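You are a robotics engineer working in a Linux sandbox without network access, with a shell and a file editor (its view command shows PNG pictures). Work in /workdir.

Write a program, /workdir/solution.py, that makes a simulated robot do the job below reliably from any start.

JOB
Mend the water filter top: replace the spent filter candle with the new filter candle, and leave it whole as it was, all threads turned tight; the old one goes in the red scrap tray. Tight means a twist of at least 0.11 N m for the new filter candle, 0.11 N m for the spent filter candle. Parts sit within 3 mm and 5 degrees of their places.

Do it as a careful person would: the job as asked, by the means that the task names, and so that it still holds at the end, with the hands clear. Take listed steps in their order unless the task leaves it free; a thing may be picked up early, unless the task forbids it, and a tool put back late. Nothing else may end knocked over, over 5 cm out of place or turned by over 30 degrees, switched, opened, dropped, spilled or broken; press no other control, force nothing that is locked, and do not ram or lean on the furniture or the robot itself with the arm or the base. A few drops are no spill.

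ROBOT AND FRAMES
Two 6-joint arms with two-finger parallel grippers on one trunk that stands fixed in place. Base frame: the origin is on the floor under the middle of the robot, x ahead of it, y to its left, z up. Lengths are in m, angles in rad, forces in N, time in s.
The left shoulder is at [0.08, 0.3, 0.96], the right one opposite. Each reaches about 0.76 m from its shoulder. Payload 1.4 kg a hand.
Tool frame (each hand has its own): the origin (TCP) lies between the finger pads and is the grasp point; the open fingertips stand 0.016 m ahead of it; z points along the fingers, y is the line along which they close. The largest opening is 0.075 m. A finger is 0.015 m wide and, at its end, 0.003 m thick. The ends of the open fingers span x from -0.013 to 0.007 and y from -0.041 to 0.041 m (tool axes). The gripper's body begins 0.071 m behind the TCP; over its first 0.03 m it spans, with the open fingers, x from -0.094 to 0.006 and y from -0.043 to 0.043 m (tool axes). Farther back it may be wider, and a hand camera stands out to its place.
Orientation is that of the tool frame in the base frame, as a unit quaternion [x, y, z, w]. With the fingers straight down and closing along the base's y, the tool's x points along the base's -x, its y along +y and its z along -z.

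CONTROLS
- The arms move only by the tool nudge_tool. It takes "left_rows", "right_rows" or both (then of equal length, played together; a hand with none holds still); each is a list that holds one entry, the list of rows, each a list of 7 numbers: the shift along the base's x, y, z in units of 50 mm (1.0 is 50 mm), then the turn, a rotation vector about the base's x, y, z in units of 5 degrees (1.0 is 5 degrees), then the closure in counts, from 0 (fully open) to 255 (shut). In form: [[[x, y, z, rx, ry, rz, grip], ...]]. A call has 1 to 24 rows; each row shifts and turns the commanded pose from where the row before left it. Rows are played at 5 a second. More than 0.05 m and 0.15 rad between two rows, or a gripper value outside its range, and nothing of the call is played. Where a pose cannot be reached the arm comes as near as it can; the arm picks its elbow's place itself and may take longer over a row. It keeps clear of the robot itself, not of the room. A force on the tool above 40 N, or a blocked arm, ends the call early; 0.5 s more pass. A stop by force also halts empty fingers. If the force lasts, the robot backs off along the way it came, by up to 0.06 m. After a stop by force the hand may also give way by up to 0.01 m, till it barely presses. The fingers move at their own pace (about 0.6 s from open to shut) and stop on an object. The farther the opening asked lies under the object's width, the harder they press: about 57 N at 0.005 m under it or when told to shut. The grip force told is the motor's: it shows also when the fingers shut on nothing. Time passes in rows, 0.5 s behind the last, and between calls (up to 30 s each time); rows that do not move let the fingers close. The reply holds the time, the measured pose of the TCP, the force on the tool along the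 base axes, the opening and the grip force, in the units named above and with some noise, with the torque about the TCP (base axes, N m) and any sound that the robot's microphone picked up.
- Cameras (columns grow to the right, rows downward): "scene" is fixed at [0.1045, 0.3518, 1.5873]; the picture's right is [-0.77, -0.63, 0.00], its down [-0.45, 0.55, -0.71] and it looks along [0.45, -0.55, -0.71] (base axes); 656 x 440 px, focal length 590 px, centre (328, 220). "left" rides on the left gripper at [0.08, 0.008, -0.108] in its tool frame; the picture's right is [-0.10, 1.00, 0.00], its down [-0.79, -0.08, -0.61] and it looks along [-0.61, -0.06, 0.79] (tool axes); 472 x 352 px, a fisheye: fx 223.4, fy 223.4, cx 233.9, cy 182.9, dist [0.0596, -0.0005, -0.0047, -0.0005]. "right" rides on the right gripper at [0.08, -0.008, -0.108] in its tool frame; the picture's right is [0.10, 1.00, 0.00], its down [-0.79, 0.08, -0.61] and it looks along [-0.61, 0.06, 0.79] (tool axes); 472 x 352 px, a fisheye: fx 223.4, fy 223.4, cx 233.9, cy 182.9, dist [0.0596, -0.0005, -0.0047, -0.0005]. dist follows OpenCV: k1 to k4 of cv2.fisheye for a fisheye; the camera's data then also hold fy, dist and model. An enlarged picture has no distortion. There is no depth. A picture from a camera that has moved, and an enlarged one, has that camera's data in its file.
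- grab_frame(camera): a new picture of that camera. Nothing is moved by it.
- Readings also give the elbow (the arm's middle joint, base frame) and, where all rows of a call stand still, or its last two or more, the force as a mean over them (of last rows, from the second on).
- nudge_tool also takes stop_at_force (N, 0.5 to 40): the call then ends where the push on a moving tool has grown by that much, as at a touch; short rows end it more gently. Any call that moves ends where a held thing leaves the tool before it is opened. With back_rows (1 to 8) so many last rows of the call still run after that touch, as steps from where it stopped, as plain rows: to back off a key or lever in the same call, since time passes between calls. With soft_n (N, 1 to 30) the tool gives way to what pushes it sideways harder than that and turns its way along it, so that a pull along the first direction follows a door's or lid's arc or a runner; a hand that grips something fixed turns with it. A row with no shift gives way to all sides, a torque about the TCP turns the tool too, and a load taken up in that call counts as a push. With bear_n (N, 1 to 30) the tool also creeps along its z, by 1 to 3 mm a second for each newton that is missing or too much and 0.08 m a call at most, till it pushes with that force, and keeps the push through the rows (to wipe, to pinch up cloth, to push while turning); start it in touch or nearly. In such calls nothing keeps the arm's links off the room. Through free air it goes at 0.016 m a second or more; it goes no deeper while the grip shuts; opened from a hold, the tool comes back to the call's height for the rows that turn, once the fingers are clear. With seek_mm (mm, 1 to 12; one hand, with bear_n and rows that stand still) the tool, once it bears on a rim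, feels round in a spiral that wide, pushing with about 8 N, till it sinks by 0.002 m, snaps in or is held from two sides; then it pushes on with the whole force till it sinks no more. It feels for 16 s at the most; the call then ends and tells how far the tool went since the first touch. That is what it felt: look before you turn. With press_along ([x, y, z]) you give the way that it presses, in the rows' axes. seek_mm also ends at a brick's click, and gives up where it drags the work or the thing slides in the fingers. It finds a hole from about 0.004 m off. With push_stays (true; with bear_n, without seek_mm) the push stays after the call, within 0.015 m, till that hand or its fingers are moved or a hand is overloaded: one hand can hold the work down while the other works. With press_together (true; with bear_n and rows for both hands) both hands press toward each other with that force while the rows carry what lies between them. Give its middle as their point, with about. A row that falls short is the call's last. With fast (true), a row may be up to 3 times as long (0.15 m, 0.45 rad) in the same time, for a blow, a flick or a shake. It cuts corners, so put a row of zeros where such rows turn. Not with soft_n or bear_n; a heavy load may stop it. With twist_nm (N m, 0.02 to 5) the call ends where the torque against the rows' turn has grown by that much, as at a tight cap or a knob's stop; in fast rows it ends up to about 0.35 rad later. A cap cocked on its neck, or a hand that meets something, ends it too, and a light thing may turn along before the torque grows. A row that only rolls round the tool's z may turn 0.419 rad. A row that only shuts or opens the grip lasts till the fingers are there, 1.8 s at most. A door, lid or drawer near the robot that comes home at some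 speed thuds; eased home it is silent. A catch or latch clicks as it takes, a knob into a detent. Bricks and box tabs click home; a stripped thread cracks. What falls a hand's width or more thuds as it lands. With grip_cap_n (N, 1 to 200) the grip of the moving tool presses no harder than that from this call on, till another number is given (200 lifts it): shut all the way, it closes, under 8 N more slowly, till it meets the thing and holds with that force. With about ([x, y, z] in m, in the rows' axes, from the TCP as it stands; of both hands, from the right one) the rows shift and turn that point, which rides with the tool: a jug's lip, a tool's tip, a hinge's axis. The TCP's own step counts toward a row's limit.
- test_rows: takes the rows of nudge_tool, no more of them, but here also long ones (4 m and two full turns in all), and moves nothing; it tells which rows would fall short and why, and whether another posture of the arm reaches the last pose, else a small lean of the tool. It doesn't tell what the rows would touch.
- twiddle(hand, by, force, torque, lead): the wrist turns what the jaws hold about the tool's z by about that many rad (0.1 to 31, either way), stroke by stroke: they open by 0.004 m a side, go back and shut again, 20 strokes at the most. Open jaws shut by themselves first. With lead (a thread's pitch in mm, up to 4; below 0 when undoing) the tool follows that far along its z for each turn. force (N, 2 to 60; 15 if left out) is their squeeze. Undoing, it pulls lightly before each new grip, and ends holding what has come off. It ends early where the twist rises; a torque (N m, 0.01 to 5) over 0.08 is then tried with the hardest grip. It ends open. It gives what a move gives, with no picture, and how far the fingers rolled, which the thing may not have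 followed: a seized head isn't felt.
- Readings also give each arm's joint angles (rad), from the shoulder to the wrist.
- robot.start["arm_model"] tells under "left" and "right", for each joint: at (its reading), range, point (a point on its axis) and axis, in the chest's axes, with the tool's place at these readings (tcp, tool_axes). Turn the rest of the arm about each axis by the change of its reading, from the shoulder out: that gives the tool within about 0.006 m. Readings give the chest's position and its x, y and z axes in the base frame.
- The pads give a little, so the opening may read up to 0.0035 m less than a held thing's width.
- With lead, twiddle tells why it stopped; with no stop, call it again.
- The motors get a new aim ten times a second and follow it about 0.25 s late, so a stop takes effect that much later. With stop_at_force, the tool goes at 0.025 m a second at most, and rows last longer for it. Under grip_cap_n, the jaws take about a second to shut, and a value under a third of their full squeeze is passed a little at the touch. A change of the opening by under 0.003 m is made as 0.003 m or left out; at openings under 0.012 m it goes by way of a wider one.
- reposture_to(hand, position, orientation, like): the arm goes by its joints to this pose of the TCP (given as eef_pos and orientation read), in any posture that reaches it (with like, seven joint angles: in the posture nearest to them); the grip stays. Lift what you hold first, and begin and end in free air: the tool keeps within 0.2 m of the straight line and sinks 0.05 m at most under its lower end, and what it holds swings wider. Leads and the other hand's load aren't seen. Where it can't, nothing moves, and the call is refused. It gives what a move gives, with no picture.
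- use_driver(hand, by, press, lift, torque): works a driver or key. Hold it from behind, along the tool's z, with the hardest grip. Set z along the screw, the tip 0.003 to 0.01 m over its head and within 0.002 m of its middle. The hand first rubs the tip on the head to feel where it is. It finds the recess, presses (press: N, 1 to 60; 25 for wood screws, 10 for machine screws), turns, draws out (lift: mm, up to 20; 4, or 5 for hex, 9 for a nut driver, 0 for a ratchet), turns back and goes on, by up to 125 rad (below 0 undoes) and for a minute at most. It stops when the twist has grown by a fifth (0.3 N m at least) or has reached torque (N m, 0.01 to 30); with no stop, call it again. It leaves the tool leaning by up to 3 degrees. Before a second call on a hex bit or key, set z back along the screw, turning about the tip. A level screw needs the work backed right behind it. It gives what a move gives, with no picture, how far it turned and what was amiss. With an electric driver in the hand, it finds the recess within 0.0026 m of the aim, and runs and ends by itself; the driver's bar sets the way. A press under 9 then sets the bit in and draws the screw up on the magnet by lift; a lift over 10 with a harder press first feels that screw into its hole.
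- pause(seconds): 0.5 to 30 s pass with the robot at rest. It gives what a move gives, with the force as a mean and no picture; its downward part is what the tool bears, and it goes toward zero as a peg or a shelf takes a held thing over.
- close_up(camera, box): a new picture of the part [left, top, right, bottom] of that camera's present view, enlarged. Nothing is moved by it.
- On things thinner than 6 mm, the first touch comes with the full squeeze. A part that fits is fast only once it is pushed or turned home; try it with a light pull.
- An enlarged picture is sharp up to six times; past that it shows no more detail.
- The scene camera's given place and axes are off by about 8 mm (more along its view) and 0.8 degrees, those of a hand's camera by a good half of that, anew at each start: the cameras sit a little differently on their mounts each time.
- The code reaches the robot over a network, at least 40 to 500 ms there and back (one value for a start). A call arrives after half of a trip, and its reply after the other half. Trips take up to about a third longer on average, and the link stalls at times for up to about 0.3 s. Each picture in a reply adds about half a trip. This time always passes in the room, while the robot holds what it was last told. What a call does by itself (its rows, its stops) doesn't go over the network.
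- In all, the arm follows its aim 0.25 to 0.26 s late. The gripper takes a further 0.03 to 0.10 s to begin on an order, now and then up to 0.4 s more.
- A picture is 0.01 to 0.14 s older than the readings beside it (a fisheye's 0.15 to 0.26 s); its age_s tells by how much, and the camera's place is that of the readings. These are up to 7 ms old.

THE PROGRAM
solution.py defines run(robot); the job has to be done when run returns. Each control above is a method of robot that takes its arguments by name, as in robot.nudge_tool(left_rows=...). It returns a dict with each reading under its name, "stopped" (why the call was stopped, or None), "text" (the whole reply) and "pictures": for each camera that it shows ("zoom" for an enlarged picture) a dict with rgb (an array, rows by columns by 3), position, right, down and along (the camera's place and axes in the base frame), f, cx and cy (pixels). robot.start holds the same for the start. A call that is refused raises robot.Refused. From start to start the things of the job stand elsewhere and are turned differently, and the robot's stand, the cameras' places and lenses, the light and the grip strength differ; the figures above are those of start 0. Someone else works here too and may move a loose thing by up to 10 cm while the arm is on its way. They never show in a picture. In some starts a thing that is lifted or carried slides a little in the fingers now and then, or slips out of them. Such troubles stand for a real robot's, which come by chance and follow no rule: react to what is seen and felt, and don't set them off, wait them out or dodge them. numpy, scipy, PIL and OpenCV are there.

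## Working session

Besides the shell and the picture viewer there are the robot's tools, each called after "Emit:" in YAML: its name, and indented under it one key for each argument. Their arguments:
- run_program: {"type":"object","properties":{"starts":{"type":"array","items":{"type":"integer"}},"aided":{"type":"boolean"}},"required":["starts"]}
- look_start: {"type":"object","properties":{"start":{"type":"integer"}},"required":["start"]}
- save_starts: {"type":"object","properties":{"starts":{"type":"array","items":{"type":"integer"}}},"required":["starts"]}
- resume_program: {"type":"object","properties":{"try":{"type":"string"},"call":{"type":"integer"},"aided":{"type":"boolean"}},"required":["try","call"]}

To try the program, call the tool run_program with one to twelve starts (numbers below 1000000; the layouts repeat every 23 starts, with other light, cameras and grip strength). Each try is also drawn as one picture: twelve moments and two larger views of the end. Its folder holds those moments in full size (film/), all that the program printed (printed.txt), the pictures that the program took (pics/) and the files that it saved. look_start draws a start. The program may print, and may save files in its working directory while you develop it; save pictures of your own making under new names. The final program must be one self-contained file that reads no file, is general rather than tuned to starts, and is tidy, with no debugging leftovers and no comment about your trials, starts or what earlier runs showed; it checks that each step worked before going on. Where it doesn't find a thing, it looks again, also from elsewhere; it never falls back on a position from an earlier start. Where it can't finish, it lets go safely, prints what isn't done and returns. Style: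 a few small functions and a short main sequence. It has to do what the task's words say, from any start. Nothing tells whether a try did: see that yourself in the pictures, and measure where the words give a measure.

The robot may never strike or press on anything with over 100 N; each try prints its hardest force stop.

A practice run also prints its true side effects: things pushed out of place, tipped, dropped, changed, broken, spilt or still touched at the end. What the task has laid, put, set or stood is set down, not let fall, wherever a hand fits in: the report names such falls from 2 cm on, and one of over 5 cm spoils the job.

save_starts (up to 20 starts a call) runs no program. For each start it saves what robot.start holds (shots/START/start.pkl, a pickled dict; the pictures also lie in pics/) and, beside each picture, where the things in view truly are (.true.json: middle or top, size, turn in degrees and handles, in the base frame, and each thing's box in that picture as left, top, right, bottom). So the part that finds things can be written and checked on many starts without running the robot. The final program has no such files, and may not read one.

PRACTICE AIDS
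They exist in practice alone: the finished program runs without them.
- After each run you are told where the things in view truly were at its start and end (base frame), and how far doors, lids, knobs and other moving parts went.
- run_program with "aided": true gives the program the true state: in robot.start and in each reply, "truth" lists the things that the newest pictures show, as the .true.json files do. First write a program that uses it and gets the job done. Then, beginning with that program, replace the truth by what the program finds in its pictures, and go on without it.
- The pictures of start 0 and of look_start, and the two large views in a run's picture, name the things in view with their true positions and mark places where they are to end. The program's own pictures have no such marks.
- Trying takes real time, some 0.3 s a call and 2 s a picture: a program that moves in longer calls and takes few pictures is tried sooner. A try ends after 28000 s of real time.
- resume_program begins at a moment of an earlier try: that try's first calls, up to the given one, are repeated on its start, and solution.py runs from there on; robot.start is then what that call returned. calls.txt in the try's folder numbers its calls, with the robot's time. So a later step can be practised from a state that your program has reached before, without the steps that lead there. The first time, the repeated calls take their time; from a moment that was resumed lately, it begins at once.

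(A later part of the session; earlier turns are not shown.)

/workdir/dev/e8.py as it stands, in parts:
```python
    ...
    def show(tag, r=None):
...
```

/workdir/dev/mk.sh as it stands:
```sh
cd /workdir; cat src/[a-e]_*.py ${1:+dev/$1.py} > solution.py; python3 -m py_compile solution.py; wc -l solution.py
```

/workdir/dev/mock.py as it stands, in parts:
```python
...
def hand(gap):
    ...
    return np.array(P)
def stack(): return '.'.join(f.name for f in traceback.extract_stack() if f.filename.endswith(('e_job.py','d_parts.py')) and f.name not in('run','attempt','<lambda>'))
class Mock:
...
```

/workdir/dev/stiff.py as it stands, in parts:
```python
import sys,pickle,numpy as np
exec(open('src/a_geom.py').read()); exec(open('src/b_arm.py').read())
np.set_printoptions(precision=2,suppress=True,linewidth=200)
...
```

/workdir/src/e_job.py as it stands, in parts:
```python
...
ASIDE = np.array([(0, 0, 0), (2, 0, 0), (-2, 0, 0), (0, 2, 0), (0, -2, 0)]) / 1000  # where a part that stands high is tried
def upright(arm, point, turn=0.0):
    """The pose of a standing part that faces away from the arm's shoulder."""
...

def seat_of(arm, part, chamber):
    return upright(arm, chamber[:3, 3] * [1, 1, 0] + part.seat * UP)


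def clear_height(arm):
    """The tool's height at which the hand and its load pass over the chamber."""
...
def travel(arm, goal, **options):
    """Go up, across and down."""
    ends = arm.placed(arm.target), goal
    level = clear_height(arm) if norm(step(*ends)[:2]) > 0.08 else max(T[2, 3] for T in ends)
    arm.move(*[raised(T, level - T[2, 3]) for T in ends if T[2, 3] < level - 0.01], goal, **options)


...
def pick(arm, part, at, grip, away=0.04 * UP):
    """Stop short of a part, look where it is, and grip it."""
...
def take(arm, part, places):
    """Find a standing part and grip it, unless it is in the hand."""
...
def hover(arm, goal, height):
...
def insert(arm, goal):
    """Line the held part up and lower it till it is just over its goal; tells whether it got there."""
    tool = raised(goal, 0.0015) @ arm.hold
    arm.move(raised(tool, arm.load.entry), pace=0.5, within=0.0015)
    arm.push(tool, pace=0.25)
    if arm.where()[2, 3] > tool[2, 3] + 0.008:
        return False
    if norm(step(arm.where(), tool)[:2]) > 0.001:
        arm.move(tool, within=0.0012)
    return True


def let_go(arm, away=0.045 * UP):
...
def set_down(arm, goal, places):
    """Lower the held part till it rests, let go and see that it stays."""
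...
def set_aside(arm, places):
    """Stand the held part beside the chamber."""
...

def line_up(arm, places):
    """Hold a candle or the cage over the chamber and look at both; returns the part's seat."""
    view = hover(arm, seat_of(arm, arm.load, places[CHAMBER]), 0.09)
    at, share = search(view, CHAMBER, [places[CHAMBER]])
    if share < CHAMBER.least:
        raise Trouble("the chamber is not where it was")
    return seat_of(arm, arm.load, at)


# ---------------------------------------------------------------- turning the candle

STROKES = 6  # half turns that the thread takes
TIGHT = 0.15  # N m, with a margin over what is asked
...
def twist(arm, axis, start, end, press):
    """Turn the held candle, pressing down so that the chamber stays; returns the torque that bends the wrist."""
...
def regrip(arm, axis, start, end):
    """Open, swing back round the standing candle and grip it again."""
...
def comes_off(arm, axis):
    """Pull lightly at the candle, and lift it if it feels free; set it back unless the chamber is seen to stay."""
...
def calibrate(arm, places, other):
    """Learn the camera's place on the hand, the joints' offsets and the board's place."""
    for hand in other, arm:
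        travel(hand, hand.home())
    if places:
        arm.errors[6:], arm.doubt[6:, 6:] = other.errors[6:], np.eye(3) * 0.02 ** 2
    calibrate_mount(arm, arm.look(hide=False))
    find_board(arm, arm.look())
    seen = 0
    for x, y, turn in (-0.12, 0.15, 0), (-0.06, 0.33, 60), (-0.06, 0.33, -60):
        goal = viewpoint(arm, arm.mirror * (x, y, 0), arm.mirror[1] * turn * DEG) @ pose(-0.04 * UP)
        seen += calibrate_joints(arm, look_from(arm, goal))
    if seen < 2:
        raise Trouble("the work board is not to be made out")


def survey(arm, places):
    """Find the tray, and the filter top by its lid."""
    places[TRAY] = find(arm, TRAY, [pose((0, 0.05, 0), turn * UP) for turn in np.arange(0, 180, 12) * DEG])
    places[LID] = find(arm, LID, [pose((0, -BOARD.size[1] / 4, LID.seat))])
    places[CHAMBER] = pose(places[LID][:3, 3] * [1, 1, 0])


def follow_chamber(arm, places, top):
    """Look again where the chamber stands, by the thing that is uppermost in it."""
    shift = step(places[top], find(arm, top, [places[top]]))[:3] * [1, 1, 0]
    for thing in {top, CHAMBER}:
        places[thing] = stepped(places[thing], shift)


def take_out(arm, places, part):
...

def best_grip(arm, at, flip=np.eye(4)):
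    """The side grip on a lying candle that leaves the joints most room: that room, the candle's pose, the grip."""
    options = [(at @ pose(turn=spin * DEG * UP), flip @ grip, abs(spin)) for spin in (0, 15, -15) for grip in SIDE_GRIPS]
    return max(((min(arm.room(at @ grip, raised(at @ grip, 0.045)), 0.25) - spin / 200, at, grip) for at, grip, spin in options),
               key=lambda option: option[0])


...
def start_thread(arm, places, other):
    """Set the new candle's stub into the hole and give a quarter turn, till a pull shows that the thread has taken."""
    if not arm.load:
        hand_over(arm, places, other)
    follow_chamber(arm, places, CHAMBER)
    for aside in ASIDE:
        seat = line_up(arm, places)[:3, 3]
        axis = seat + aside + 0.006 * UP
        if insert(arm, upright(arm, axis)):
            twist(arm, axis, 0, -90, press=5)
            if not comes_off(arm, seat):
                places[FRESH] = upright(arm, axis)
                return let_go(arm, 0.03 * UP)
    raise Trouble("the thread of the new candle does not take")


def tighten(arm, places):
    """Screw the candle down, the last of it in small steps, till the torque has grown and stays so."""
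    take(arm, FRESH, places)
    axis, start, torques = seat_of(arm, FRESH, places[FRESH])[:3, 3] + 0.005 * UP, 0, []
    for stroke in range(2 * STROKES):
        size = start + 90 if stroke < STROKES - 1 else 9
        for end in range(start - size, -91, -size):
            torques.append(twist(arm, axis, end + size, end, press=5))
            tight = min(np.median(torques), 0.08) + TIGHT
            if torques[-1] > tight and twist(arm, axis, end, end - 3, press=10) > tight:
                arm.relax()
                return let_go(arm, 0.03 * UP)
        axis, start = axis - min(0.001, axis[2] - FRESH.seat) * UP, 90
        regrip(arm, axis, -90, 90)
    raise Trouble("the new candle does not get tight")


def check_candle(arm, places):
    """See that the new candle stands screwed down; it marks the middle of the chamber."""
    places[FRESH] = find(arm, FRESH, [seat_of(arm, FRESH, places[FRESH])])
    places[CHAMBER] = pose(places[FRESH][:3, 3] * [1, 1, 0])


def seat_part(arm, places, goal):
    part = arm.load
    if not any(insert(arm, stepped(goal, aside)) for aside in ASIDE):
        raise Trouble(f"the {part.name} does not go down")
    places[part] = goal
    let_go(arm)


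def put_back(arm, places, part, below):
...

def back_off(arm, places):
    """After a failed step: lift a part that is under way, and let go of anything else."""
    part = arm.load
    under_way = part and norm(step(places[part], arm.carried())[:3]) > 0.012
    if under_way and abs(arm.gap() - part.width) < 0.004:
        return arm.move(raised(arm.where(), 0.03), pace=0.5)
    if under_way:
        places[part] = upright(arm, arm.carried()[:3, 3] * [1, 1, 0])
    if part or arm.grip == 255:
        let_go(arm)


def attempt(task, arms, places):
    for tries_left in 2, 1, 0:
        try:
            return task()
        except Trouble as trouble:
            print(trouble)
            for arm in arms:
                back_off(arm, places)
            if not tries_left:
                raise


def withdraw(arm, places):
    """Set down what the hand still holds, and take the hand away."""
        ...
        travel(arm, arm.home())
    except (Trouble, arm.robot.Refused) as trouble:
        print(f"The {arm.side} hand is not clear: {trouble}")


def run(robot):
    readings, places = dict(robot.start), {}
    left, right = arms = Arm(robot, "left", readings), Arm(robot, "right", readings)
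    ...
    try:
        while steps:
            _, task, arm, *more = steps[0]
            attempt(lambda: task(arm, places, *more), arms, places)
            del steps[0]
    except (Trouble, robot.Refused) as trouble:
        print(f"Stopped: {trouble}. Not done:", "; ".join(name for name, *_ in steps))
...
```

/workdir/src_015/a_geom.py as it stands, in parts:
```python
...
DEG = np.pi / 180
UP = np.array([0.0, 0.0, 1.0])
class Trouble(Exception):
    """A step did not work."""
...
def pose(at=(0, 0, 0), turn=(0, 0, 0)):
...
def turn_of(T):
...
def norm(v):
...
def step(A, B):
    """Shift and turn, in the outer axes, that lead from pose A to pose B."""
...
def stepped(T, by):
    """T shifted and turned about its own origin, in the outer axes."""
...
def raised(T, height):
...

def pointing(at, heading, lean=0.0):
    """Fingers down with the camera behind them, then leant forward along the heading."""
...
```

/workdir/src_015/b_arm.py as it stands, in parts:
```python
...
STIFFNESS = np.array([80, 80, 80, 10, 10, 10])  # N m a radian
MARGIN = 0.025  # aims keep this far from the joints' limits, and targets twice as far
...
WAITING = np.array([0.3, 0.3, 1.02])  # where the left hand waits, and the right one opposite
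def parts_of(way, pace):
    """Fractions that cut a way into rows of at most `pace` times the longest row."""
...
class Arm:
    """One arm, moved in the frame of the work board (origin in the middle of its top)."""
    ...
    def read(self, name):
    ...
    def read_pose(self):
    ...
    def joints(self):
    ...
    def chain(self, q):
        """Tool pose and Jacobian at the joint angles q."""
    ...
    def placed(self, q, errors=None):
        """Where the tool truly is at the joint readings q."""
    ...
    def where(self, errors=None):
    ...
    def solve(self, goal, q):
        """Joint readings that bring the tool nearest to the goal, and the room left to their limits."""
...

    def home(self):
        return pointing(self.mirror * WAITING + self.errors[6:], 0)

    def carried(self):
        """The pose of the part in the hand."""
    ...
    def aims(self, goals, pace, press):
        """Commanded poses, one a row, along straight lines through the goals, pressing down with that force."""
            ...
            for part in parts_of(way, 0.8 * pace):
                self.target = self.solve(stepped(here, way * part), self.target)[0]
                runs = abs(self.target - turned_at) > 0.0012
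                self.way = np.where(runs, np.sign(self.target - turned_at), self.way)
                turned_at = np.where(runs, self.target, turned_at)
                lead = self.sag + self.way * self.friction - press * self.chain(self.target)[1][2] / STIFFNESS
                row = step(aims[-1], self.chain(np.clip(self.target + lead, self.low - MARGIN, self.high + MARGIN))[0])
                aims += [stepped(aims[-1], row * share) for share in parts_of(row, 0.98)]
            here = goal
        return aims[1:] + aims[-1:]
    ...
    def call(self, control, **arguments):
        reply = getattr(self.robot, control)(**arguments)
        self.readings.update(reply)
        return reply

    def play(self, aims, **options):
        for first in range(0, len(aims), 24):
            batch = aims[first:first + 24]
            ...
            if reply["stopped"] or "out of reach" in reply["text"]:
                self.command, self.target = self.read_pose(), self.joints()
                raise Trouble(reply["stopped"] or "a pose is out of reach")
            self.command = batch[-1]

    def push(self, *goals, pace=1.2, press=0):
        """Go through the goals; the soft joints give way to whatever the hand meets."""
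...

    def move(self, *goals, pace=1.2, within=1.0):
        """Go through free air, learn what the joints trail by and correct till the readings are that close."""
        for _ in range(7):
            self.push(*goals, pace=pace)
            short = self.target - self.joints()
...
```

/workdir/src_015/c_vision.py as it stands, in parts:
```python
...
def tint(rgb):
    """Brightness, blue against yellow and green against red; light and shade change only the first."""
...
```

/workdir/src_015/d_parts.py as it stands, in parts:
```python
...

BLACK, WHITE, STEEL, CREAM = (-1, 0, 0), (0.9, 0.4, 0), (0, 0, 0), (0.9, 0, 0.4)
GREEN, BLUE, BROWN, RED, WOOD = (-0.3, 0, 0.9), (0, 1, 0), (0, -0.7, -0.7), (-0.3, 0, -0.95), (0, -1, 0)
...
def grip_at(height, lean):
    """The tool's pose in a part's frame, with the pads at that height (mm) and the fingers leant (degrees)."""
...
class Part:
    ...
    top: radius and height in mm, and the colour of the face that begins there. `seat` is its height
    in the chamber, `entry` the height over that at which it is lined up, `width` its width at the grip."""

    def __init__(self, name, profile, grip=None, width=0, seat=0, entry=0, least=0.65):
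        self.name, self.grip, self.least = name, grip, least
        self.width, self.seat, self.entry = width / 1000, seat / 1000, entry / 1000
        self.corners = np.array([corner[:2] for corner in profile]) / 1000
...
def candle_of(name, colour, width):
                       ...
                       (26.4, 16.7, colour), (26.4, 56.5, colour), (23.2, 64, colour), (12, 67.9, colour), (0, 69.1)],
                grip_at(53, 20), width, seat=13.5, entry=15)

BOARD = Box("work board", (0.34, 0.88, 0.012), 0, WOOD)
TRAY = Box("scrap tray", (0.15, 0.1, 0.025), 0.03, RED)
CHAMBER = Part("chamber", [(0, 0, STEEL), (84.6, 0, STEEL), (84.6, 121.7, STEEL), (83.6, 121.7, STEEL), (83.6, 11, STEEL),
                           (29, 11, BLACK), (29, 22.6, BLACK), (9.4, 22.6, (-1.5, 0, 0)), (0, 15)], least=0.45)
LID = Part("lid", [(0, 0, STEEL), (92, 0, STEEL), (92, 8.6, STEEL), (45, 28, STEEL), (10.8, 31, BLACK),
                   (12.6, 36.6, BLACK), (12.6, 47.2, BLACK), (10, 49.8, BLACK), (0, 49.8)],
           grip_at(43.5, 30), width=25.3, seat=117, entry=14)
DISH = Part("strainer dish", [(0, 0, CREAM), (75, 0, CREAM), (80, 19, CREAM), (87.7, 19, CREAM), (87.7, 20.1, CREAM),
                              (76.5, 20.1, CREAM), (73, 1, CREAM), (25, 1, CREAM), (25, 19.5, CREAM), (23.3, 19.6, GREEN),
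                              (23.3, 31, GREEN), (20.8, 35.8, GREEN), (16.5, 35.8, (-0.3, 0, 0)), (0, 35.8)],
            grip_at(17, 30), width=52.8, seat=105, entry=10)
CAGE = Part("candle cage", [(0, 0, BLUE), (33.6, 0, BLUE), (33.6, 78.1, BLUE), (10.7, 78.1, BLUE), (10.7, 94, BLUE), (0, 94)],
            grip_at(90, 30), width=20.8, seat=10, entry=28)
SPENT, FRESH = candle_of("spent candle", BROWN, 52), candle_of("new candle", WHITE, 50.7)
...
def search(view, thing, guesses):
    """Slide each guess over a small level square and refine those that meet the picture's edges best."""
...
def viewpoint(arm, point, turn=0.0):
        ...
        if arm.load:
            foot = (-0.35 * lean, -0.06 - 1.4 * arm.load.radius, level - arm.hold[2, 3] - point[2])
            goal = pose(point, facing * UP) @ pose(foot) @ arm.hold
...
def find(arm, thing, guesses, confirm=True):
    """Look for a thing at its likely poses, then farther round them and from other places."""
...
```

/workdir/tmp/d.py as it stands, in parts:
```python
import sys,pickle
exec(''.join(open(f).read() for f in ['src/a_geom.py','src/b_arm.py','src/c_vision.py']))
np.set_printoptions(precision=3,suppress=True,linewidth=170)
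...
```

```bash
cd /workdir && python3 - <<'E'
import re
def sub(f,a,b):
    s=open(f).read(); assert s.count(a)==1,(f,a,s.count(a)); open(f,'w').write(s.replace(a,b))
A,B,C,D,J=['src/'+n for n in('a_geom.py','b_arm.py','c_vision.py','d_parts.py','e_job.py')]
sub(A,'''def pointing(''','''def footprint(T):
    """The level pose on the board below T."""
    return pose(T[:3, 3] * [1, 1, 0], turn_of(T) * UP)


def pointing(''')
sub(B,'''    def home(self):
        return pointing(self.mirror * WAITING + self.errors[6:], 0)''','''    def home(self, outward=0.0):
        return pointing(self.mirror * (WAITING + [0, outward, 0]) + self.errors[6:], 0)''')
sub(B,'''                self.target = self.solve(stepped(here, way * part), self.target)[0]
                runs = abs(self.target - turned_at) > 0.0012
                self.way = np.where(runs, np.sign(self.target - turned_at), self.way)
                turned_at = np.where(runs, self.target, turned_at)
                lead = self.sag + self.way * self.friction - press * self.chain(self.target)[1][2] / STIFFNESS
                row = step(aims[-1], self.chain(np.clip(self.target + lead, self.low - MARGIN, self.high + MARGIN))[0])
                aims += [stepped(aims[-1], row * share) for share in parts_of(row, 0.98)]
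''','''                last, ran = self.target, self.way
                self.target = self.solve(stepped(here, way * part), last)[0]
                runs = abs(self.target - turned_at) > 0.0012
                self.way = np.where(runs, np.sign(self.target - turned_at), ran)
                turned_at = np.where(runs, self.target, turned_at)
                lead = self.sag + self.way * self.friction - press * self.chain(self.target)[1][2] / STIFFNESS
                for q in [last] * any(self.way != ran) + [self.target]:  # a joint that turns back first takes up its lag
                    row = step(aims[-1], self.chain(np.clip(q + lead, self.low - MARGIN, self.high + MARGIN))[0])
                    aims += [stepped(aims[-1], row * share) for share in parts_of(row, 0.98)]
''')
sub(B,'''        reply = getattr(self.robot, control)(**arguments)
        self.readings.update(reply)
''','''        try:
            reply = getattr(self.robot, control)(**arguments)
        except self.robot.Refused as refusal:
            raise Trouble(f"a call was refused ({refusal})")
        self.readings.update(reply)
''')
sub(B,'''                self.command, self.target = self.read_pose(), self.joints()
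                raise''','''                self.command, self.target = self.read_pose(), self.joints()
                if not reply["stopped"]:  # a stop resets the robot's own aim, falling short doesn't
                    self.call("reposture_to", hand=self.side, position=self.read("eef_pos").tolist(),
                              orientation=self.read("orientation").tolist(), like=self.read("joint angles").tolist())
                raise''')
sub(B,'''    def move(self, *goals, pace=1.2, within=1.0):''','''    def move(self, *goals, pace=1.2, within=1.0, tries=7):''')
sub(B,'''        for _ in range(7):
            self.push(''','''        for _ in range(tries):
            self.push(''')
sub(D,'''BLACK, WHITE, STEEL, CREAM = (-1, 0, 0), (0.9, 0.4, 0), (0, 0, 0), (0.9, 0, 0.4)''','''BLACK, WHITE, STEEL, CREAM = (-1, 0, 0), (0, 0, 0), (0, 0, 0), (0.9, 0, 0.4)  # contrasts, as tint() gives them''')
sub(D,'''                grip_at(53, 20), width, seat=13.5, entry=15)''','''                grip_at(53, 20), width, seat=13.5, entry=15, least=0.6)''')
sub(D,'''(-0.35 * lean, -0.06 - 1.4 * arm.load.radius, level''','''(-0.35 * lean, -0.1, level''')
sub(J,'''    """Go up, across and down."""
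    ends = arm.placed(arm.target), goal
    level = clear_height(arm) if norm(step(*ends)[:2]) > 0.08 else max(T[2, 3] for T in ends)
    arm.move(*[raised(T, level - T[2, 3]) for T in ends if T[2, 3] < level - 0.01], goal, **options)
''','''    """Go up, gently at first, then across and down."""
    start = arm.placed(arm.target)
    level = clear_height(arm) if norm(step(start, goal)[:2]) > 0.08 else max(start[2, 3], goal[2, 3])
    rise, fall = level - start[2, 3], level - goal[2, 3]
    way = [raised(start, rise * share) for share in (0.1, 0.3, 1) if rise > 0.01] + [raised(goal, fall)] * (fall > 0.01)
    arm.move(*way, goal, **options)
''')
sub(J,'''    if arm.where()[2, 3] > tool[2, 3] + 0.008:
        return False
    if norm(step(arm.where(), tool)[:2]) > 0.001:
        arm.move(tool, within=0.0012)
    return True
''','''    miss = step(tool, arm.where())
    if miss[2] < 0.008 and norm(miss[:2]) > 0.001:
        arm.move(raised(tool, max(miss[2], 0)), within=0.0012, tries=3)
    return miss[2] < 0.008
''')
s=open(J).read()
a=s.index('def line_up'); b=s.index('# ---------------------------------------------------------------- turning')
s=s[:a]+'''def line_up(arm, thing, places):
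    """Hold a candle over a thing and look at both; returns the point of the board under the thing's middle."""
    view = hover(arm, upright(arm, places[thing][:3, 3]), 0.1)
    at, share = search(view, thing, [places[thing]])
    if share < thing.least:
        raise Trouble(f"the {thing.name} is not where it was")
    return footprint(at)[:3, 3]


'''+s[b:]
a=s.index('def follow_chamber'); b=s.index('def best_grip')
s=s[:a]+'''def take_out(arm, places, seats, part):
    """Grip a part; the first time, note where it sits in the chamber, as seen from afar and from close by."""
    if part in seats:
        return take(arm, part, places)
    seen = find(arm, part, [upright(arm, places[CHAMBER][:3, 3] + part.seat * UP)])
    if norm(step(places[CHAMBER], seen)[:2]) > 0.006:
        places[CHAMBER] = footprint(seen)
    places[part] = pick(arm, part, upright(arm, seen[:3, 3]), part.grip)
    if norm(step(seen, places[part])[:2]) > 0.012:
        raise Trouble(f"the {part.name} has been moved")
    seats[part] = [step(places[CHAMBER], at)[:3] for at in (seen, places[part])]


def lift_out(arm, places, seats, part):
    """Lift a part off its seat and stand it beside the chamber."""
    take_out(arm, places, seats, part)
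    set_aside(arm, places)


def unscrew(arm, places, seats):
    take_out(arm, places, seats, SPENT)
    seats[FRESH] = seats[SPENT]
    axis, start, press = footprint(places[SPENT])[:3, 3] + SPENT.seat * UP, 0, 12
    for stroke in range(2 * STROKES):
        press = 12 if twist(arm, axis, start, 90, press) > TIGHT else 2
        if stroke >= STROKES and comes_off(arm, axis):
            return arm.move(upright(arm, axis + 0.06 * UP) @ arm.hold)
        axis, start = axis + min(0.001, SPENT.seat + 0.006 - axis[2]) * UP, -90
        regrip(arm, axis, 90, -90)
    raise Trouble("the spent candle does not come off")


def scrap(arm, places):
    """Stand the spent candle in the tray, tipped onto its stub and the edge of its foot."""
    take(arm, SPENT, places)
    places[TRAY] = footprint(find(arm, TRAY, [places[TRAY]]))
    goal = upright(arm, line_up(arm, TRAY, places)) @ pose((0, -0.013, 0.0065), (-22 * DEG, 0, 0))
    arm.move(raised(goal, 0.05) @ arm.hold)
    set_down(arm, goal, places)


'''+s[b:]
s=s.replace('''    follow_chamber(arm, places, CHAMBER)
    for aside in ASIDE:
        seat = line_up(arm, places)[:3, 3]
''','''    places[CHAMBER] = footprint(find(arm, CHAMBER, [places[CHAMBER]]))
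    for aside in ASIDE:
        seat = line_up(arm, CHAMBER, places) + FRESH.seat * UP
''')
s=s.replace('''seat_of(arm, FRESH, places[FRESH])[:3, 3] + 0.005 * UP, 0, []''','''footprint(places[FRESH])[:3, 3] + (FRESH.seat + 0.005) * UP, 0, []''')
s=s.replace('''def seat_of(arm, part, chamber):
    return upright(arm, chamber[:3, 3] * [1, 1, 0] + part.seat * UP)


''','')
a=s.index('def check_candle'); b=s.index('def back_off')
s=s[:a]+'''def follow_chamber(arm, places, seats, top):
    """Look where the chamber stands now, by the part that is uppermost in it."""
    places[top] = find(arm, top, [upright(arm, places[CHAMBER][:3, 3] + seats[top][0])])
    chamber = footprint(stepped(places[top], -seats[top][0]))
    if norm(step(places[CHAMBER], chamber)[:2]) > top.play:
        places[CHAMBER] = chamber


def put_back(arm, places, seats, part, below):
    """Bring a part back over the one below it, and shift it till it sits where it sat."""
    if arm.load or norm(step(places[CHAMBER], places[part])[:2]) < CHAMBER.radius:
        lift_out(arm, places, seats, part)
    follow_chamber(arm, places, seats, below)
    take(arm, part, places)
    seat, goal = (upright(arm, places[CHAMBER][:3, 3] + offset) for offset in seats[part])
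    hover(arm, goal, max(0.04, 0.1 - part.seat))
    for leeway in np.linspace(0.0016, 0.0026, 6) if part.play else (0.004, 0.005):
        if not arm.load:
            goal = stepped(pick(arm, part, upright(arm, places[part][:3, 3]), part.grip), miss * [1, 1, 1, 0, 0, 0])
        if not any(insert(arm, stepped(goal, aside)) for aside in ASIDE):
            raise Trouble(f"the {part.name} does not go down")
        places[part] = goal
        let_go(arm)
        places[part] = find(arm, part, [seat])
        miss = step(places[part], seat)
        if norm(miss[:2]) < leeway and abs(miss[2]) < 0.005 and norm(places[part][:2, 2]) < 4.5 * DEG:
            return
    raise Trouble(f"the {part.name} does not sit right")


'''+s[b:]
s=s.replace('''    for hand in other, arm:
        travel(hand, hand.home())
''','''    travel(other, other.home(outward=0.12))
    travel(arm, arm.home())
''')
s=s.replace('''    places[TRAY] = find(arm, TRAY, [pose((0, 0.05, 0), turn * UP) for turn in np.arange(0, 180, 12) * DEG])
    places[LID] = find(arm, LID, [pose((0, -BOARD.size[1] / 4, LID.seat))])
    places[CHAMBER] = pose(places[LID][:3, 3] * [1, 1, 0])
''','''    places[TRAY] = footprint(find(arm, TRAY, [pose((0, 0.05, 0), turn * UP) for turn in np.arange(0, 180, 12) * DEG]))
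    places[CHAMBER] = footprint(find(arm, LID, [pose((0, -BOARD.size[1] / 4, LID.seat))]))
''')
s=s.replace('except (Trouble, arm.robot.Refused) as','except Trouble as').replace('except (Trouble, robot.Refused) as','except Trouble as')
a=s.index('    readings, places = '); b=s.index('    try:\n        while steps')
s=s[:a]+'''    readings, places, seats = dict(robot.start), {}, {}
    left, right = arms = Arm(robot, "left", readings), Arm(robot, "right", readings)
    steps = [
        ("set up the right arm", calibrate, right, left),
        ("find the filter top", survey, right),
        ("take off the lid", lift_out, right, seats, LID),
        ("take out the dish", lift_out, right, seats, DISH),
        ("take out the cage", lift_out, right, seats, CAGE),
        ("unscrew the spent candle", unscrew, right, seats),
        ("put it in the scrap tray", scrap, right),
        ("set up the left arm", calibrate, left, right),
        ("fit the new candle", start_thread, right, left),
        ("screw it tight", tighten, right),
        ("put back the cage", put_back, right, seats, CAGE, FRESH),
        ("put back the dish", put_back, right, seats, DISH, CAGE),
        ("put back the lid", put_back, right, seats, LID, DISH),
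    ]
'''+s[b:]
open(J,'w').write(s)
sub(D,'''`entry` the height over that at which it is lined up, `width` its width at the grip."""

    def __init__(self, name, profile, grip=None, width=0, seat=0, entry=0, least=0.65):
        self.name, self.grip, self.least = name, grip, least
        self.width, self.seat, self.entry = width / 1000, seat / 1000, entry / 1000''','''`entry` the height over that at which it is lined up, `play` how far it can shift
    there, `width` its width at the grip, `least` the share of its outline that has to show."""

    def __init__(self, name, profile, grip=None, width=0, seat=0, entry=0, play=0, least=0.65):
        self.name, self.grip, self.least = name, grip, least
        self.width, self.seat, self.entry, self.play = np.array([width, seat, entry, play]) / 1000''')
sub(D,'seat=117, entry=14)','seat=117, entry=14, play=4)')
sub(D,'seat=105, entry=10)','seat=105, entry=10, play=4)')
E
cat dev/mock.py
```

```text
import sys,pickle,json,glob,os
import numpy as np
from scipy.spatial.transform import Rotation
G={'__name__':'sol'}
for f in sorted(glob.glob('/workdir/src/[a-e]_*.py')): exec(compile(open(f).read(),f,'exec'),G)
globals().update({k:v for k,v in G.items() if k[0]!='_' and k!='run'})
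import traceback
G['FRICTION']=FRICTION*0; G['STIFFNESS']=np.array([1e6]*5+[10])
class Refused(Exception): pass
def hand(gap):
    P=[]
    for s in(1,-1):
        for t in np.linspace(0,1,12):
            for x in np.linspace(.006,-.005-.06*t,5):
                for y in (gap/2,gap/2+.003+.033*t*t): P.append([x,s*y,.016-.087*t])
    P+=[[x,y,z] for x in np.linspace(-.094,.006,10) for y in np.linspace(-.043,.043,7) for z in(-.071,-.1)]
    P+=[[x,y,z] for x in(.02,.04,.06,.08,.1) for y in(-.02,.02) for z in(-.1,-.13)]
    P+=[[-.044+.035*np.cos(a),.035*np.sin(a),z] for a in np.arange(0,6.2,1) for z in(-.13,-.17,-.22)]
    return np.array(P)
def stack(): return '.'.join(f.name for f in traceback.extract_stack() if f.filename.endswith(('e_job.py','d_parts.py')) and f.name not in('run','attempt','<lambda>'))
class Mock:
    Refused=Refused
    def __init__(s,B,tray,new):
        s.start=pickle.load(open('/workdir/shots/0/start.pkl','rb')); s.st={k:v for k,v in s.start.items() if k not in('pictures','arm_model')}; s.B=np.r_[B,.747]
        s.a={h:Arm(s,h,s.st) for h in('left','right')}
        for a in s.a.values(): a.errors[6:]=-s.B; a.held=None
        s.w={CHAMBER:pose((0,-.2,0)),TRAY:pose((*tray[:2],0),tray[2]*DEG*UP),FRESH:lying(np.r_[new[:2],0],new[2]*DEG)}
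        for p in(LID,DISH,CAGE,SPENT): s.w[p]=pose((0,-.2,p.seat))
        s.thread={SPENT:1080.}; s.notes={}; s.n=0; s.tm={}; s.t1=0; s.pics=0
    def note(s,k,v):
        k=stack()+' '+k; s.notes[k]=max(s.notes.get(k,0),v)
    def nudge_tool(s,**kw):
        s.n+=1
        for h,a in s.a.items():
            if h+'_rows' not in kw: continue
            rows=kw[h+'_rows'][0]; assert 1<=len(rows)<=24
            for k,r in enumerate(rows):
                d=np.array(r[:6])*np.repeat([.05,np.radians(5)],3)
                if np.linalg.norm(d[:3])>.05 or np.linalg.norm(d[3:])>.15: raise Refused(f'row {k+1}')
                a.command=stepped(a.command,d); before=a.where(); goal=pose(-s.B)@a.command; p=a.held
                if p and p in s.thread:
                    s.thread[p]-=step(before,goal)[5]/DEG
                    if s.thread[p]<0 and p is SPENT: del s.thread[p]
                    else: goal[2,3]=before[2,3]
                elif p:
                    c=goal@a.H; low=p.seat+.006*(p is FRESH) if norm(c[:2,3]-[0,-.2])<.02 else -.012*(abs(c[1,3])>.44)
                    if c[2,2]>.8 and c[2,3]<low: goal[2,3]+=low-c[2,3]
                q,room=a.solve(goal,a.joints())
                if room<-1e-3: s.note('short',-room)
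                if p is FRESH and s.thread.get(p,0)>1080: q=q+[0,0,0,0,0,.025]; a.lag=1
                T=a.chain(q)[0]; s.st[h+'_joint angles']=list(np.insert(q,2,0)); s.st[h+'_eef_pos']=list(T[:3,3]); s.st[h+'_orientation']=list(Rotation.from_matrix(T[:3,:3]).as_quat())
                gap=.075*(1-r[6]/255); W=a.where()
                if gap<.01 and not p:
                    for t,P in s.w.items():
                        c=apply(inv(P)@W@inv(PAD),np.zeros(3))
                        if isinstance(t,Part) and t.width and norm(c[:2])<.005 and (abs(c[2]-t.grip[2,3]+.008)<.005 or t in(FRESH,SPENT) and .025<c[2]<.06): a.held=p=t; a.H=inv(W)@P
                if gap>.01: a.held=p=None
                if p:
                    gap=p.width; s.w[p]=W@a.H
                    if p is FRESH and p not in s.thread and norm(s.w[p][:3,3]-[0,-.2,.0135])<.01: s.thread[p]=0
                s.st[h+'_finger_gap']=gap; s.st['time_s']+=.2
                P=apply(W,hand(gap))
                if p: P=np.vstack([P,apply(s.w[p],np.vstack([circle(*c,np.arange(12)*np.pi/6) for c in p.corners]))]); 
                n=len(hand(gap))
                r_=norm(P[:,:2]-[0,-.2]); m=(abs(r_-.084)<.005)&(P[:,2]<.126)
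                if p in(LID,DISH) and norm(s.w[p][:2,3]-[0,-.2])<.006: m[n:]=0
                if m.any(): s.note('rim',.126-P[m,2].min())
                m=(P[:,0]>.18)&(abs(P[:,1])<.22)&(P[:,2]<.26)
                if m.any(): s.note('leaflet',P[m,0].max()-.18)
                m=(P[:,1]>.48)&(P[:,2]<.1)&(P[:,0]>-.08)
                if m.any(): s.note('basket',P[m,1].max()-.48)
                if P[:n,2].min()<.002: s.note('floor',.002-P[:n,2].min())
                for t in(LID,DISH,CAGE,SPENT):
                    if t is p or t.name in CUR: continue
                    c=apply(inv(s.w[t]),P); m=(norm(c[:,:2])<t.radius+.003)&(c[:,2]>0)&(c[:,2]<t.height+.003)
                    if m.any() and norm(s.w[t][:2,3]-W[:2,3])>.03: s.note('hit '+t.name,t.height+.003-c[m,2].min())
                o=s.a['left' if h=='right' else 'right']; Q=apply(o.where(),hand(o.gap()))
                if norm(o.where()[:3,3]-W[:3,3])<.4:
                    from scipy.spatial.distance import cdist
                    d=cdist(P[:n],Q).min()
                    if d<.015: s.note('hands',.015-d)
        s.st['time_s']+=.8; k=stack().split('.')[0]; s.tm[k]=s.tm.get(k,0)+s.st['time_s']-s.t1; s.t1=s.st['time_s']
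        s.st['right_contact_force']=[0,0,-7 if s.a['right'].held in s.thread else -1]
        return dict(s.st,pictures={},stopped=None,text='')
    def grab_frame(s,camera): s.pics+=1; return {'pictures':{camera:s.start['pictures'][camera]},'stopped':None}
    def pause(s,**kw): s.st['time_s']+=1; return dict(s.st,pictures={},text='',stopped=None)
CUR=[]
def true_pose(thing,guess):
    T=M.w[thing]
    if thing is TRAY: return T
    return min((T@pose(turn=a*DEG*UP) for a in range(0,360,1)),key=lambda A:-np.trace(A[:3,:3].T@guess[:3,:3]))
def vis(view,thing,T):
    S=inv(view.camera)@T; o=thing.outline(inv(S)[:3,3]); f=view.sees(view.pixels(apply(S,o[:,:3]))).mean()
    if f<.5: M.note('unseen '+thing.name,1-f)
    return f
def m_refine(view,thing,guess,doubt=None,reaches=None): T=true_pose(thing,guess); vis(view,thing,T); return T,.9
def m_search(view,thing,guesses):
    g=max(guesses,key=lambda g:g[:3,2]@M.w[thing][:3,2]); T=true_pose(thing,g); return T,.9*(vis(view,thing,T)>.25)
def m_board(arm,view): arm.errors[6:]=-M.B
G.update(refine=m_refine,search=m_search,find_board=m_board,calibrate_mount=lambda a,v:True,calibrate_joints=lambda a,v:True)
L=[((.547,-.11),(-.015,-.013,-24),(-.042,.255,13)),((.497,-.01),(.019,.076,-76),(-.019,.27,141)),((.497,-.01),(-.071,.124,47),(-.037,.309,96)),((.547,-.16),(-.045,.076,-179),(-.04,.215,-102)),((.547,-.16),(0,.052,7),(-.022,.328,-118)),((.497,-.11),(-.087,.128,-80),(-.013,.308,-46)),((.547,-.16),(.049,.012,-164),(-.049,.277,-151)),((.397,-.06),(.034,.049,131),(.011,.326,-18)),((.497,-.16),(-.004,-.012,-158),(.005,.224,17)),((.547,-.11),(-.07,.114,139),(-.002,.27,94)),((.547,-.01),(.05,.13,0),(.03,.22,90))]
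for i in map(int,sys.argv[1:]):
    B,t,n=L[i]; M=Mock(B,t,(n[0],n[1],n[2]+90)); G['run'](M)
    print('==',i,'time %.0f'%M.st['time_s'],'calls',M.n,'pics',M.pics,{t.name[:5]:(T[:3,3]*1000).round().tolist() for t,T in M.w.items() if t not in(TRAY,CHAMBER)})
    if i==0: print({k:round(v) for k,v in M.tm.items()})
    for k,v in M.notes.items(): print('   ',k,'%.3f'%v)
```

```bash
cd /workdir && python3 - <<'E'
def sub(f,a,b):
    s=open(f).read(); assert s.count(a)==1,(f,a,s.count(a)); open(f,'w').write(s.replace(a,b))
J='src/e_job.py'
sub(J,'''            goal = stepped(pick(arm, part, upright(arm, places[part][:3, 3]), part.grip), miss * [1, 1, 1, 0, 0, 0])
        if not any(insert(arm, stepped(goal, aside)) for aside in ASIDE):
            raise Trouble(f"the {part.name} does not go down")
        places[part] = goal
        let_go(arm)
        places[part] = find''','''            gripped = pick(arm, part, upright(arm, places[part][:3, 3]), part.grip)
            goal[:2, 3] = gripped[:2, 3] + step(places[part], seat)[:2]
        seat_part(arm, places, goal)
        places[part] = find''')
sub(J,'''def put_back(''','''def seat_part(arm, places, goal):
    if not any(insert(arm, stepped(goal, aside)) for aside in ASIDE):
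        raise Trouble(f"the {arm.load.name} does not go down")
    places[arm.load] = arm.carried()
    let_go(arm)


def put_back(''')
E
(for i in 0 2 4 6 8 10; do python3 dev/mock.py $i; done > tmp/m0.txt 2>&1 &) ; for i in 1 3 5 7 9; do python3 dev/mock.py $i; done > tmp/m1.txt 2>&1; sleep 45; cat tmp/m0.txt tmp/m1.txt | cut -c1-260
```

```text
Traceback (most recent call last):
  File "/workdir/dev/mock.py", line 103, in <module>
    B,t,n=L[i]; M=Mock(B,t,(n[0],n[1],n[2]+90)); G['run'](M)
                                                 ~~~~~~~~^^^
  File "/workdir/src/e_job.py", line 424, in run
    attempt(lambda: task(arm, places, *more), arms, places)
    ~~~~~~~^^^^^^^^^^^^^^^^^^^^^^^^^^^^^^^^^^^^^^^^^^^^^^^^
  File "/workdir/src/e_job.py", line 384, in attempt
    return task()
  File "/workdir/src/e_job.py", line 424, in <lambda>
    attempt(lambda: task(arm, places, *more), arms, places)
                    ~~~~^^^^^^^^^^^^^^^^^^^^
  File "/workdir/src/e_job.py", line 200, in calibrate
    travel(other, other.home(outward=0.12))
    ~~~~~~^^^^^^^^^^^^^^^^^^^^^^^^^^^^^^^^^
  File "/workdir/src/e_job.py", line 28, in travel
    way = [raised(start, rise * share) for share in (0.1, 0.3, 1) if rise > 0.01] + [raised(goal, fall)] * (fall > 0.01)
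                                                                                    ~~~~~~~~~~~~~~~~~~~~~^~~~~~~~~~~~~~~
TypeError: can't multiply sequence by non-int of type 'numpy.bool'
Traceback (most recent call last):
  File "/workdir/dev/mock.py", line 103, in <module>
    B,t,n=L[i]; M=Mock(B,t,(n[0],n[1],n[2]+90)); G['run'](M)
                                                 ~~~~~~~~^^^
  File "/workdir/src/e_job.py", line 424, in run
    attempt(lambda: task(arm, places, *more), arms, places)
    ~~~~~~~^^^^^^^^^^^^^^^^^^^^^^^^^^^^^^^^^^^^^^^^^^^^^^^^
  File "/workdir/src/e_job.py", line 384, in attempt
    return task()
  File "/workdir/src/e_job.py", line 424, in <lambda>
    attempt(lambda: task(arm, places, *more), arms, places)
                    ~~~~^^^^^^^^^^^^^^^^^^^^
  File "/workdir/src/e_job.py", line 200, in calibrate
    travel(other, other.home(outward=0.12))
    ~~~~~~^^^^^^^^^^^^^^^^^^^^^^^^^^^^^^^^^
  File "/workdir/src/e_job.py", line 28, in travel
    way = [raised(start, rise * share) for share in (0.1, 0.3, 1) if rise > 0.01] + [raised(goal, fall)] * (fall > 0.01)
                                                                                    ~~~~~~~~~~~~~~~~~~~~~^~~~~~~~~~~~~~~
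TypeError: can't multiply sequence by non-int of type 'numpy.bool'
Traceback (most recent call last):
  File "/workdir/dev/mock.py", line 103, in <module>
    B,t,n=L[i]; M=Mock(B,t,(n[0],n[1],n[2]+90)); G['run'](M)
                                                 ~~~~~~~~^^^
  File "/workdir/src/e_job.py", line 424, in run
    attempt(lambda: task(arm, places, *more), arms, places)
    ~~~~~~~^^^^^^^^^^^^^^^^^^^^^^^^^^^^^^^^^^^^^^^^^^^^^^^^
  File "/workdir/src/e_job.py", line 384, in attempt
    return task()
  File "/workdir/src/e_job.py", line 424, in <lambda>
    attempt(lambda: task(arm, places, *more), arms, places)
                    ~~~~^^^^^^^^^^^^^^^^^^^^
  File "/workdir/src/e_job.py", line 200, in calibrate
    travel(other, other.home(outward=0.12))
    ~~~~~~^^^^^^^^^^^^^^^^^^^^^^^^^^^^^^^^^
  File "/workdir/src/e_job.py", line 28, in travel
    way = [raised(start, rise * share) for share in (0.1, 0.3, 1) if rise > 0.01] + [raised(goal, fall)] * (fall > 0.01)
                                                                                    ~~~~~~~~~~~~~~~~~~~~~^~~~~~~~~~~~~~~
TypeError: can't multiply sequence by non-int of type 'numpy.bool'
Traceback (most recent call last):
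  File "/workdir/dev/mock.py", line 103, in <module>
    B,t,n=L[i]; M=Mock(B,t,(n[0],n[1],n[2]+90)); G['run'](M)
                                                 ~~~~~~~~^^^
  File "/workdir/src/e_job.py", line 424, in run
    attempt(lambda: task(arm, places, *more), arms, places)
    ~~~~~~~^^^^^^^^^^^^^^^^^^^^^^^^^^^^^^^^^^^^^^^^^^^^^^^^
  File "/workdir/src/e_job.py", line 384, in attempt
    return task()
  File "/workdir/src/e_job.py", line 424, in <lambda>
    attempt(lambda: task(arm, places, *more), arms, places)
                    ~~~~^^^^^^^^^^^^^^^^^^^^
  File "/workdir/src/e_job.py", line 200, in calibrate
    travel(other, other.home(outward=0.12))
    ~~~~~~^^^^^^^^^^^^^^^^^^^^^^^^^^^^^^^^^
  File "/workdir/src/e_job.py", line 28, in travel
    way = [raised(start, rise * share) for share in (0.1, 0.3, 1) if rise > 0.01] + [raised(goal, fall)] * (fall > 0.01)
                                                                                    ~~~~~~~~~~~~~~~~~~~~~^~~~~~~~~~~~~~~
TypeError: can't multiply sequence by non-int of type 'numpy.bool'
Traceback (most recent call last):
  File "/workdir/dev/mock.py", line 103, in <module>
    B,t,n=L[i]; M=Mock(B,t,(n[0],n[1],n[2]+90)); G['run'](M)
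                                                 ~~~~~~~~^^^
  File "/workdir/src/e_job.py", line 424, in run
    attempt(lambda: task(arm, places, *more), arms, places)
    ~~~~~~~^^^^^^^^^^^^^^^^^^^^^^^^^^^^^^^^^^^^^^^^^^^^^^^^
  File "/workdir/src/e_job.py", line 384, in attempt
    return task()
  File "/workdir/src/e_job.py", line 424, in <lambda>
    attempt(lambda: task(arm, places, *more), arms, places)
                    ~~~~^^^^^^^^^^^^^^^^^^^^
  File "/workdir/src/e_job.py", line 200, in calibrate
    travel(other, other.home(outward=0.12))
    ~~~~~~^^^^^^^^^^^^^^^^^^^^^^^^^^^^^^^^^
  File "/workdir/src/e_job.py", line 28, in travel
    way = [raised(start, rise * share) for share in (0.1, 0.3, 1) if rise > 0.01] + [raised(goal, fall)] * (fall > 0.01)
                                                                                    ~~~~~~~~~~~~~~~~~~~~~^~~~~~~~~~~~~~~
TypeError: can't multiply sequence by non-int of type 'numpy.bool'
Traceback (most recent call last):
  File "/workdir/dev/mock.py", line 103, in <module>
    B,t,n=L[i]; M=Mock(B,t,(n[0],n[1],n[2]+90)); G['run'](M)
                                                 ~~~~~~~~^^^
  File "/workdir/src/e_job.py", line 424, in run
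    attempt(lambda: task(arm, places, *more), arms, places)
    ~~~~~~~^^^^^^^^^^^^^^^^^^^^^^^^^^^^^^^^^^^^^^^^^^^^^^^^
  File "/workdir/src/e_job.py", line 384, in attempt
    return task()
  File "/workdir/src/e_job.py", line 424, in <lambda>
    attempt(lambda: task(arm, places, *more), arms, places)
                    ~~~~^^^^^^^^^^^^^^^^^^^^
  File "/workdir/src/e_job.py", line 200, in calibrate
    travel(other, other.home(outward=0.12))
    ~~~~~~^^^^^^^^^^^^^^^^^^^^^^^^^^^^^^^^^
  File "/workdir/src/e_job.py", line 28, in travel
    way = [raised(start, rise * share) for share in (0.1, 0.3, 1) if rise > 0.01] + [raised(goal, fall)] * (fall > 0.01)
                                                                                    ~~~~~~~~~~~~~~~~~~~~~^~~~~~~~~~~~~~~
TypeError: can't multiply sequence by non-int of type 'numpy.bool'
Traceback (most recent call last):
  File "/workdir/dev/mock.py", line 103, in <module>
    B,t,n=L[i]; M=Mock(B,t,(n[0],n[1],n[2]+90)); G['run'](M)
                                                 ~~~~~~~~^^^
  File "/workdir/src/e_job.py", line 424, in run
    attempt(lambda: task(arm, places, *more), arms, places)
    ~~~~~~~^^^^^^^^^^^^^^^^^^^^^^^^^^^^^^^^^^^^^^^^^^^^^^^^
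  File "/workdir/src/e_job.py", line 384, in attempt
    return task()
  File "/workdir/src/e_job.py", line 424, in <lambda>
    attempt(lambda: task(arm, places, *more), arms, places)
                    ~~~~^^^^^^^^^^^^^^^^^^^^
  File "/workdir/src/e_job.py", line 200, in calibrate
    travel(other, other.home(outward=0.12))
    ~~~~~~^^^^^^^^^^^^^^^^^^^^^^^^^^^^^^^^^
  File "/workdir/src/e_job.py", line 28, in travel
    way = [raised(start, rise * share) for share in (0.1, 0.3, 1) if rise > 0.01] + [raised(goal, fall)] * (fall > 0.01)
                                                                                    ~~~~~~~~~~~~~~~~~~~~~^~~~~~~~~~~~~~~
TypeError: can't multiply sequence by non-int of type 'numpy.bool'
Traceback (most recent call last):
  File "/workdir/dev/mock.py", line 103, in <module>
    B,t,n=L[i]; M=Mock(B,t,(n[0],n[1],n[2]+90)); G['run'](M)
                                                 ~~~~~~~~^^^
  File "/workdir/src/e_job.py", line 424, in run
    attempt(lambda: task(arm, places, *more), arms, places)
    ~~~~~~~^^^^^^^^^^^^^^^^^^^^^^^^^^^^^^^^^^^^^^^^^^^^^^^^
  File "/workdir/src/e_job.py", line 384, in attempt
    return task()
  File "/workdir/src/e_job.py", line 424, in <lambda>
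    attempt(lambda: task(arm, places, *more), arms, places)
                    ~~~~^^^^^^^^^^^^^^^^^^^^
  File "/workdir/src/e_job.py", line 200, in calibrate
    travel(other, other.home(outward=0.12))
    ~~~~~~^^^^^^^^^^^^^^^^^^^^^^^^^^^^^^^^^
  File "/workdir/src/e_job.py", line 28, in travel
    way = [raised(start, rise * share) for share in (0.1, 0.3, 1) if rise > 0.01] + [raised(goal, fall)] * (fall > 0.01)
                                                                                    ~~~~~~~~~~~~~~~~~~~~~^~~~~~~~~~~~~~~
TypeError: can't multiply sequence by non-int of type 'numpy.bool'
Traceback (most recent call last):
  File "/workdir/dev/mock.py", line 103, in <module>
    B,t,n=L[i]; M=Mock(B,t,(n[0],n[1],n[2]+90)); G['run'](M)
                                                 ~~~~~~~~^^^
  File "/workdir/src/e_job.py", line 424, in run
    attempt(lambda: task(arm, places, *more), arms, places)
    ~~~~~~~^^^^^^^^^^^^^^^^^^^^^^^^^^^^^^^^^^^^^^^^^^^^^^^^
  File "/workdir/src/e_job.py", line 384, in attempt
    return task()
  File "/workdir/src/e_job.py", line 424, in <lambda>
    attempt(lambda: task(arm, places, *more), arms, places)
                    ~~~~^^^^^^^^^^^^^^^^^^^^
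  File "/workdir/src/e_job.py", line 200, in calibrate
    travel(other, other.home(outward=0.12))
    ~~~~~~^^^^^^^^^^^^^^^^^^^^^^^^^^^^^^^^^
  File "/workdir/src/e_job.py", line 28, in travel
    way = [raised(start, rise * share) for share in (0.1, 0.3, 1) if rise > 0.01] + [raised(goal, fall)] * (fall > 0.01)
                                                                                    ~~~~~~~~~~~~~~~~~~~~~^~~~~~~~~~~~~~~
TypeError: can't multiply sequence by non-int of type 'numpy.bool'
Traceback (most recent call last):
  File "/workdir/dev/mock.py", line 103, in <module>
    B,t,n=L[i]; M=Mock(B,t,(n[0],n[1],n[2]+90)); G['run'](M)
                                                 ~~~~~~~~^^^
  File "/workdir/src/e_job.py", line 424, in run
    attempt(lambda: task(arm, places, *more), arms, places)
    ~~~~~~~^^^^^^^^^^^^^^^^^^^^^^^^^^^^^^^^^^^^^^^^^^^^^^^^
  File "/workdir/src/e_job.py", line 384, in attempt
    return task()
  File "/workdir/src/e_job.py", line 424, in <lambda>
    attempt(lambda: task(arm, places, *more), arms, places)
                    ~~~~^^^^^^^^^^^^^^^^^^^^
  File "/workdir/src/e_job.py", line 200, in calibrate
    travel(other, other.home(outward=0.12))
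    ~~~~~~^^^^^^^^^^^^^^^^^^^^^^^^^^^^^^^^^
  File "/workdir/src/e_job.py", line 28, in travel
    way = [raised(start, rise * share) for share in (0.1, 0.3, 1) if rise > 0.01] + [raised(goal, fall)] * (fall > 0.01)
                                                                                    ~~~~~~~~~~~~~~~~~~~~~^~~~~~~~~~~~~~~
TypeError: can't multiply sequence by non-int of type 'numpy.bool'
Traceback (most recent call last):
  File "/workdir/dev/mock.py", line 103, in <module>
    B,t,n=L[i]; M=Mock(B,t,(n[0],n[1],n[2]+90)); G['run'](M)
                                                 ~~~~~~~~^^^
  File "/workdir/src/e_job.py", line 424, in run
    attempt(lambda: task(arm, places, *more), arms, places)
    ~~~~~~~^^^^^^^^^^^^^^^^^^^^^^^^^^^^^^^^^^^^^^^^^^^^^^^^
  File "/workdir/src/e_job.py", line 384, in attempt
    return task()
  File "/workdir/src/e_job.py", line 424, in <lambda>
    attempt(lambda: task(arm, places, *more), arms, places)
                    ~~~~^^^^^^^^^^^^^^^^^^^^
  File "/workdir/src/e_job.py", line 200, in calibrate
    travel(other, other.home(outward=0.12))
    ~~~~~~^^^^^^^^^^^^^^^^^^^^^^^^^^^^^^^^^
  File "/workdir/src/e_job.py", line 28, in travel
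    way = [raised(start, rise * share) for share in (0.1, 0.3, 1) if rise > 0.01] + [raised(goal, fall)] * (fall > 0.01)
                                                                                    ~~~~~~~~~~~~~~~~~~~~~^~~~~~~~~~~~~~~
TypeError: can't multiply sequence by non-int of type 'numpy.bool'
```

```bash
cd /workdir && python3 - <<'E'
def sub(f,a,b):
    s=open(f).read(); assert s.count(a)==1,(f,a,s.count(a)); open(f,'w').write(s.replace(a,b))
sub('src/e_job.py','''    way = [raised(start, rise * share) for share in (0.1, 0.3, 1) if rise > 0.01] + [raised(goal, fall)] * (fall > 0.01)
    arm.move(*way, goal, **options)''','''    up = [raised(start, rise * share) for share in (0.1, 0.3, 1)] if rise > 0.01 else []
    across = [raised(goal, fall)] if fall > 0.01 else []
    arm.move(*up, *across, goal, **options)''')
sub('src/b_arm.py','''                for q in [last] * any(self.way != ran) + [self.target]:  # a joint that turns back first takes up its lag
''','''                turns_back = any(self.way != ran)  # then the lag is taken up before the tool sets off
                for q in (last, self.target) if turns_back else (self.target,):
''')
E
cat > dev/ma.sh <<'E'
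cd /workdir; (for i in ${1:-0 2 4 6 8 10}; do python3 dev/mock.py $i 2>&1 | tail -12; done > tmp/m0.txt) & (for i in ${2:-1 3 5 7 9}; do python3 dev/mock.py $i 2>&1 | tail -12; done > tmp/m1.txt); wait; cat tmp/m0.txt tmp/m1.txt | cut -c1-220 | head -${3:-50}
E
timeout 170 python3 dev/mock.py 0 2>&1 | tail -12 | cut -c1-250
```

```text
== 0 time 641 calls 294 pics 58 {'new c': [-3.0, -199.0, 21.0], 'lid': [-3.0, -199.0, 119.0], 'strai': [-3.0, -199.0, 107.0], 'candl': [-3.0, -199.0, 12.0], 'spent': [-10.0, -25.0, 5.0]}
{'calibrate': 49, 'survey': 15, 'lift_out': 74, 'unscrew': 136, 'scrap': 17, 'start_thread': 101, 'tighten': 150, 'put_back': 95, 'withdraw': 5}
```

```bash
cd /workdir && bash dev/ma.sh "2 7" "5 10"; bash dev/mk.sh rec2; rm -rf src_017; cp -r src src_017
```

```text
== 2 time 654 calls 296 pics 59 {'new c': [-3.0, -200.0, 21.0], 'lid': [-3.0, -200.0, 119.0], 'strai': [-3.0, -200.0, 107.0], 'candl': [-3.0, -200.0, 12.0], 'spent': [-61.0, 115.0, 5.0]}
    scrap.line_up unseen scrap tray 0.550
== 7 time 615 calls 279 pics 54 {'new c': [-3.0, -200.0, 21.0], 'lid': [-3.0, -200.0, 119.0], 'strai': [-3.0, -200.0, 107.0], 'candl': [-3.0, -200.0, 12.0], 'spent': [42.0, 39.0, 5.0]}
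== 5 time 617 calls 280 pics 55 {'new c': [-3.0, -199.0, 21.0], 'lid': [-3.0, -199.0, 119.0], 'strai': [-3.0, -199.0, 107.0], 'candl': [-3.0, -199.0, 12.0], 'spent': [-78.0, 118.0, 5.0]}
== 10 time 679 calls 309 pics 59 {'new c': [-3.0, -200.0, 21.0], 'lid': [-3.0, -200.0, 119.0], 'strai': [-3.0, -200.0, 107.0], 'candl': [-3.0, -200.0, 12.0], 'spent': [63.0, 125.0, 10.0]}
    scrap.find unseen scrap tray 0.519
    scrap.set_down.let_go hit spent candle 0.004
1122 solution.py
```

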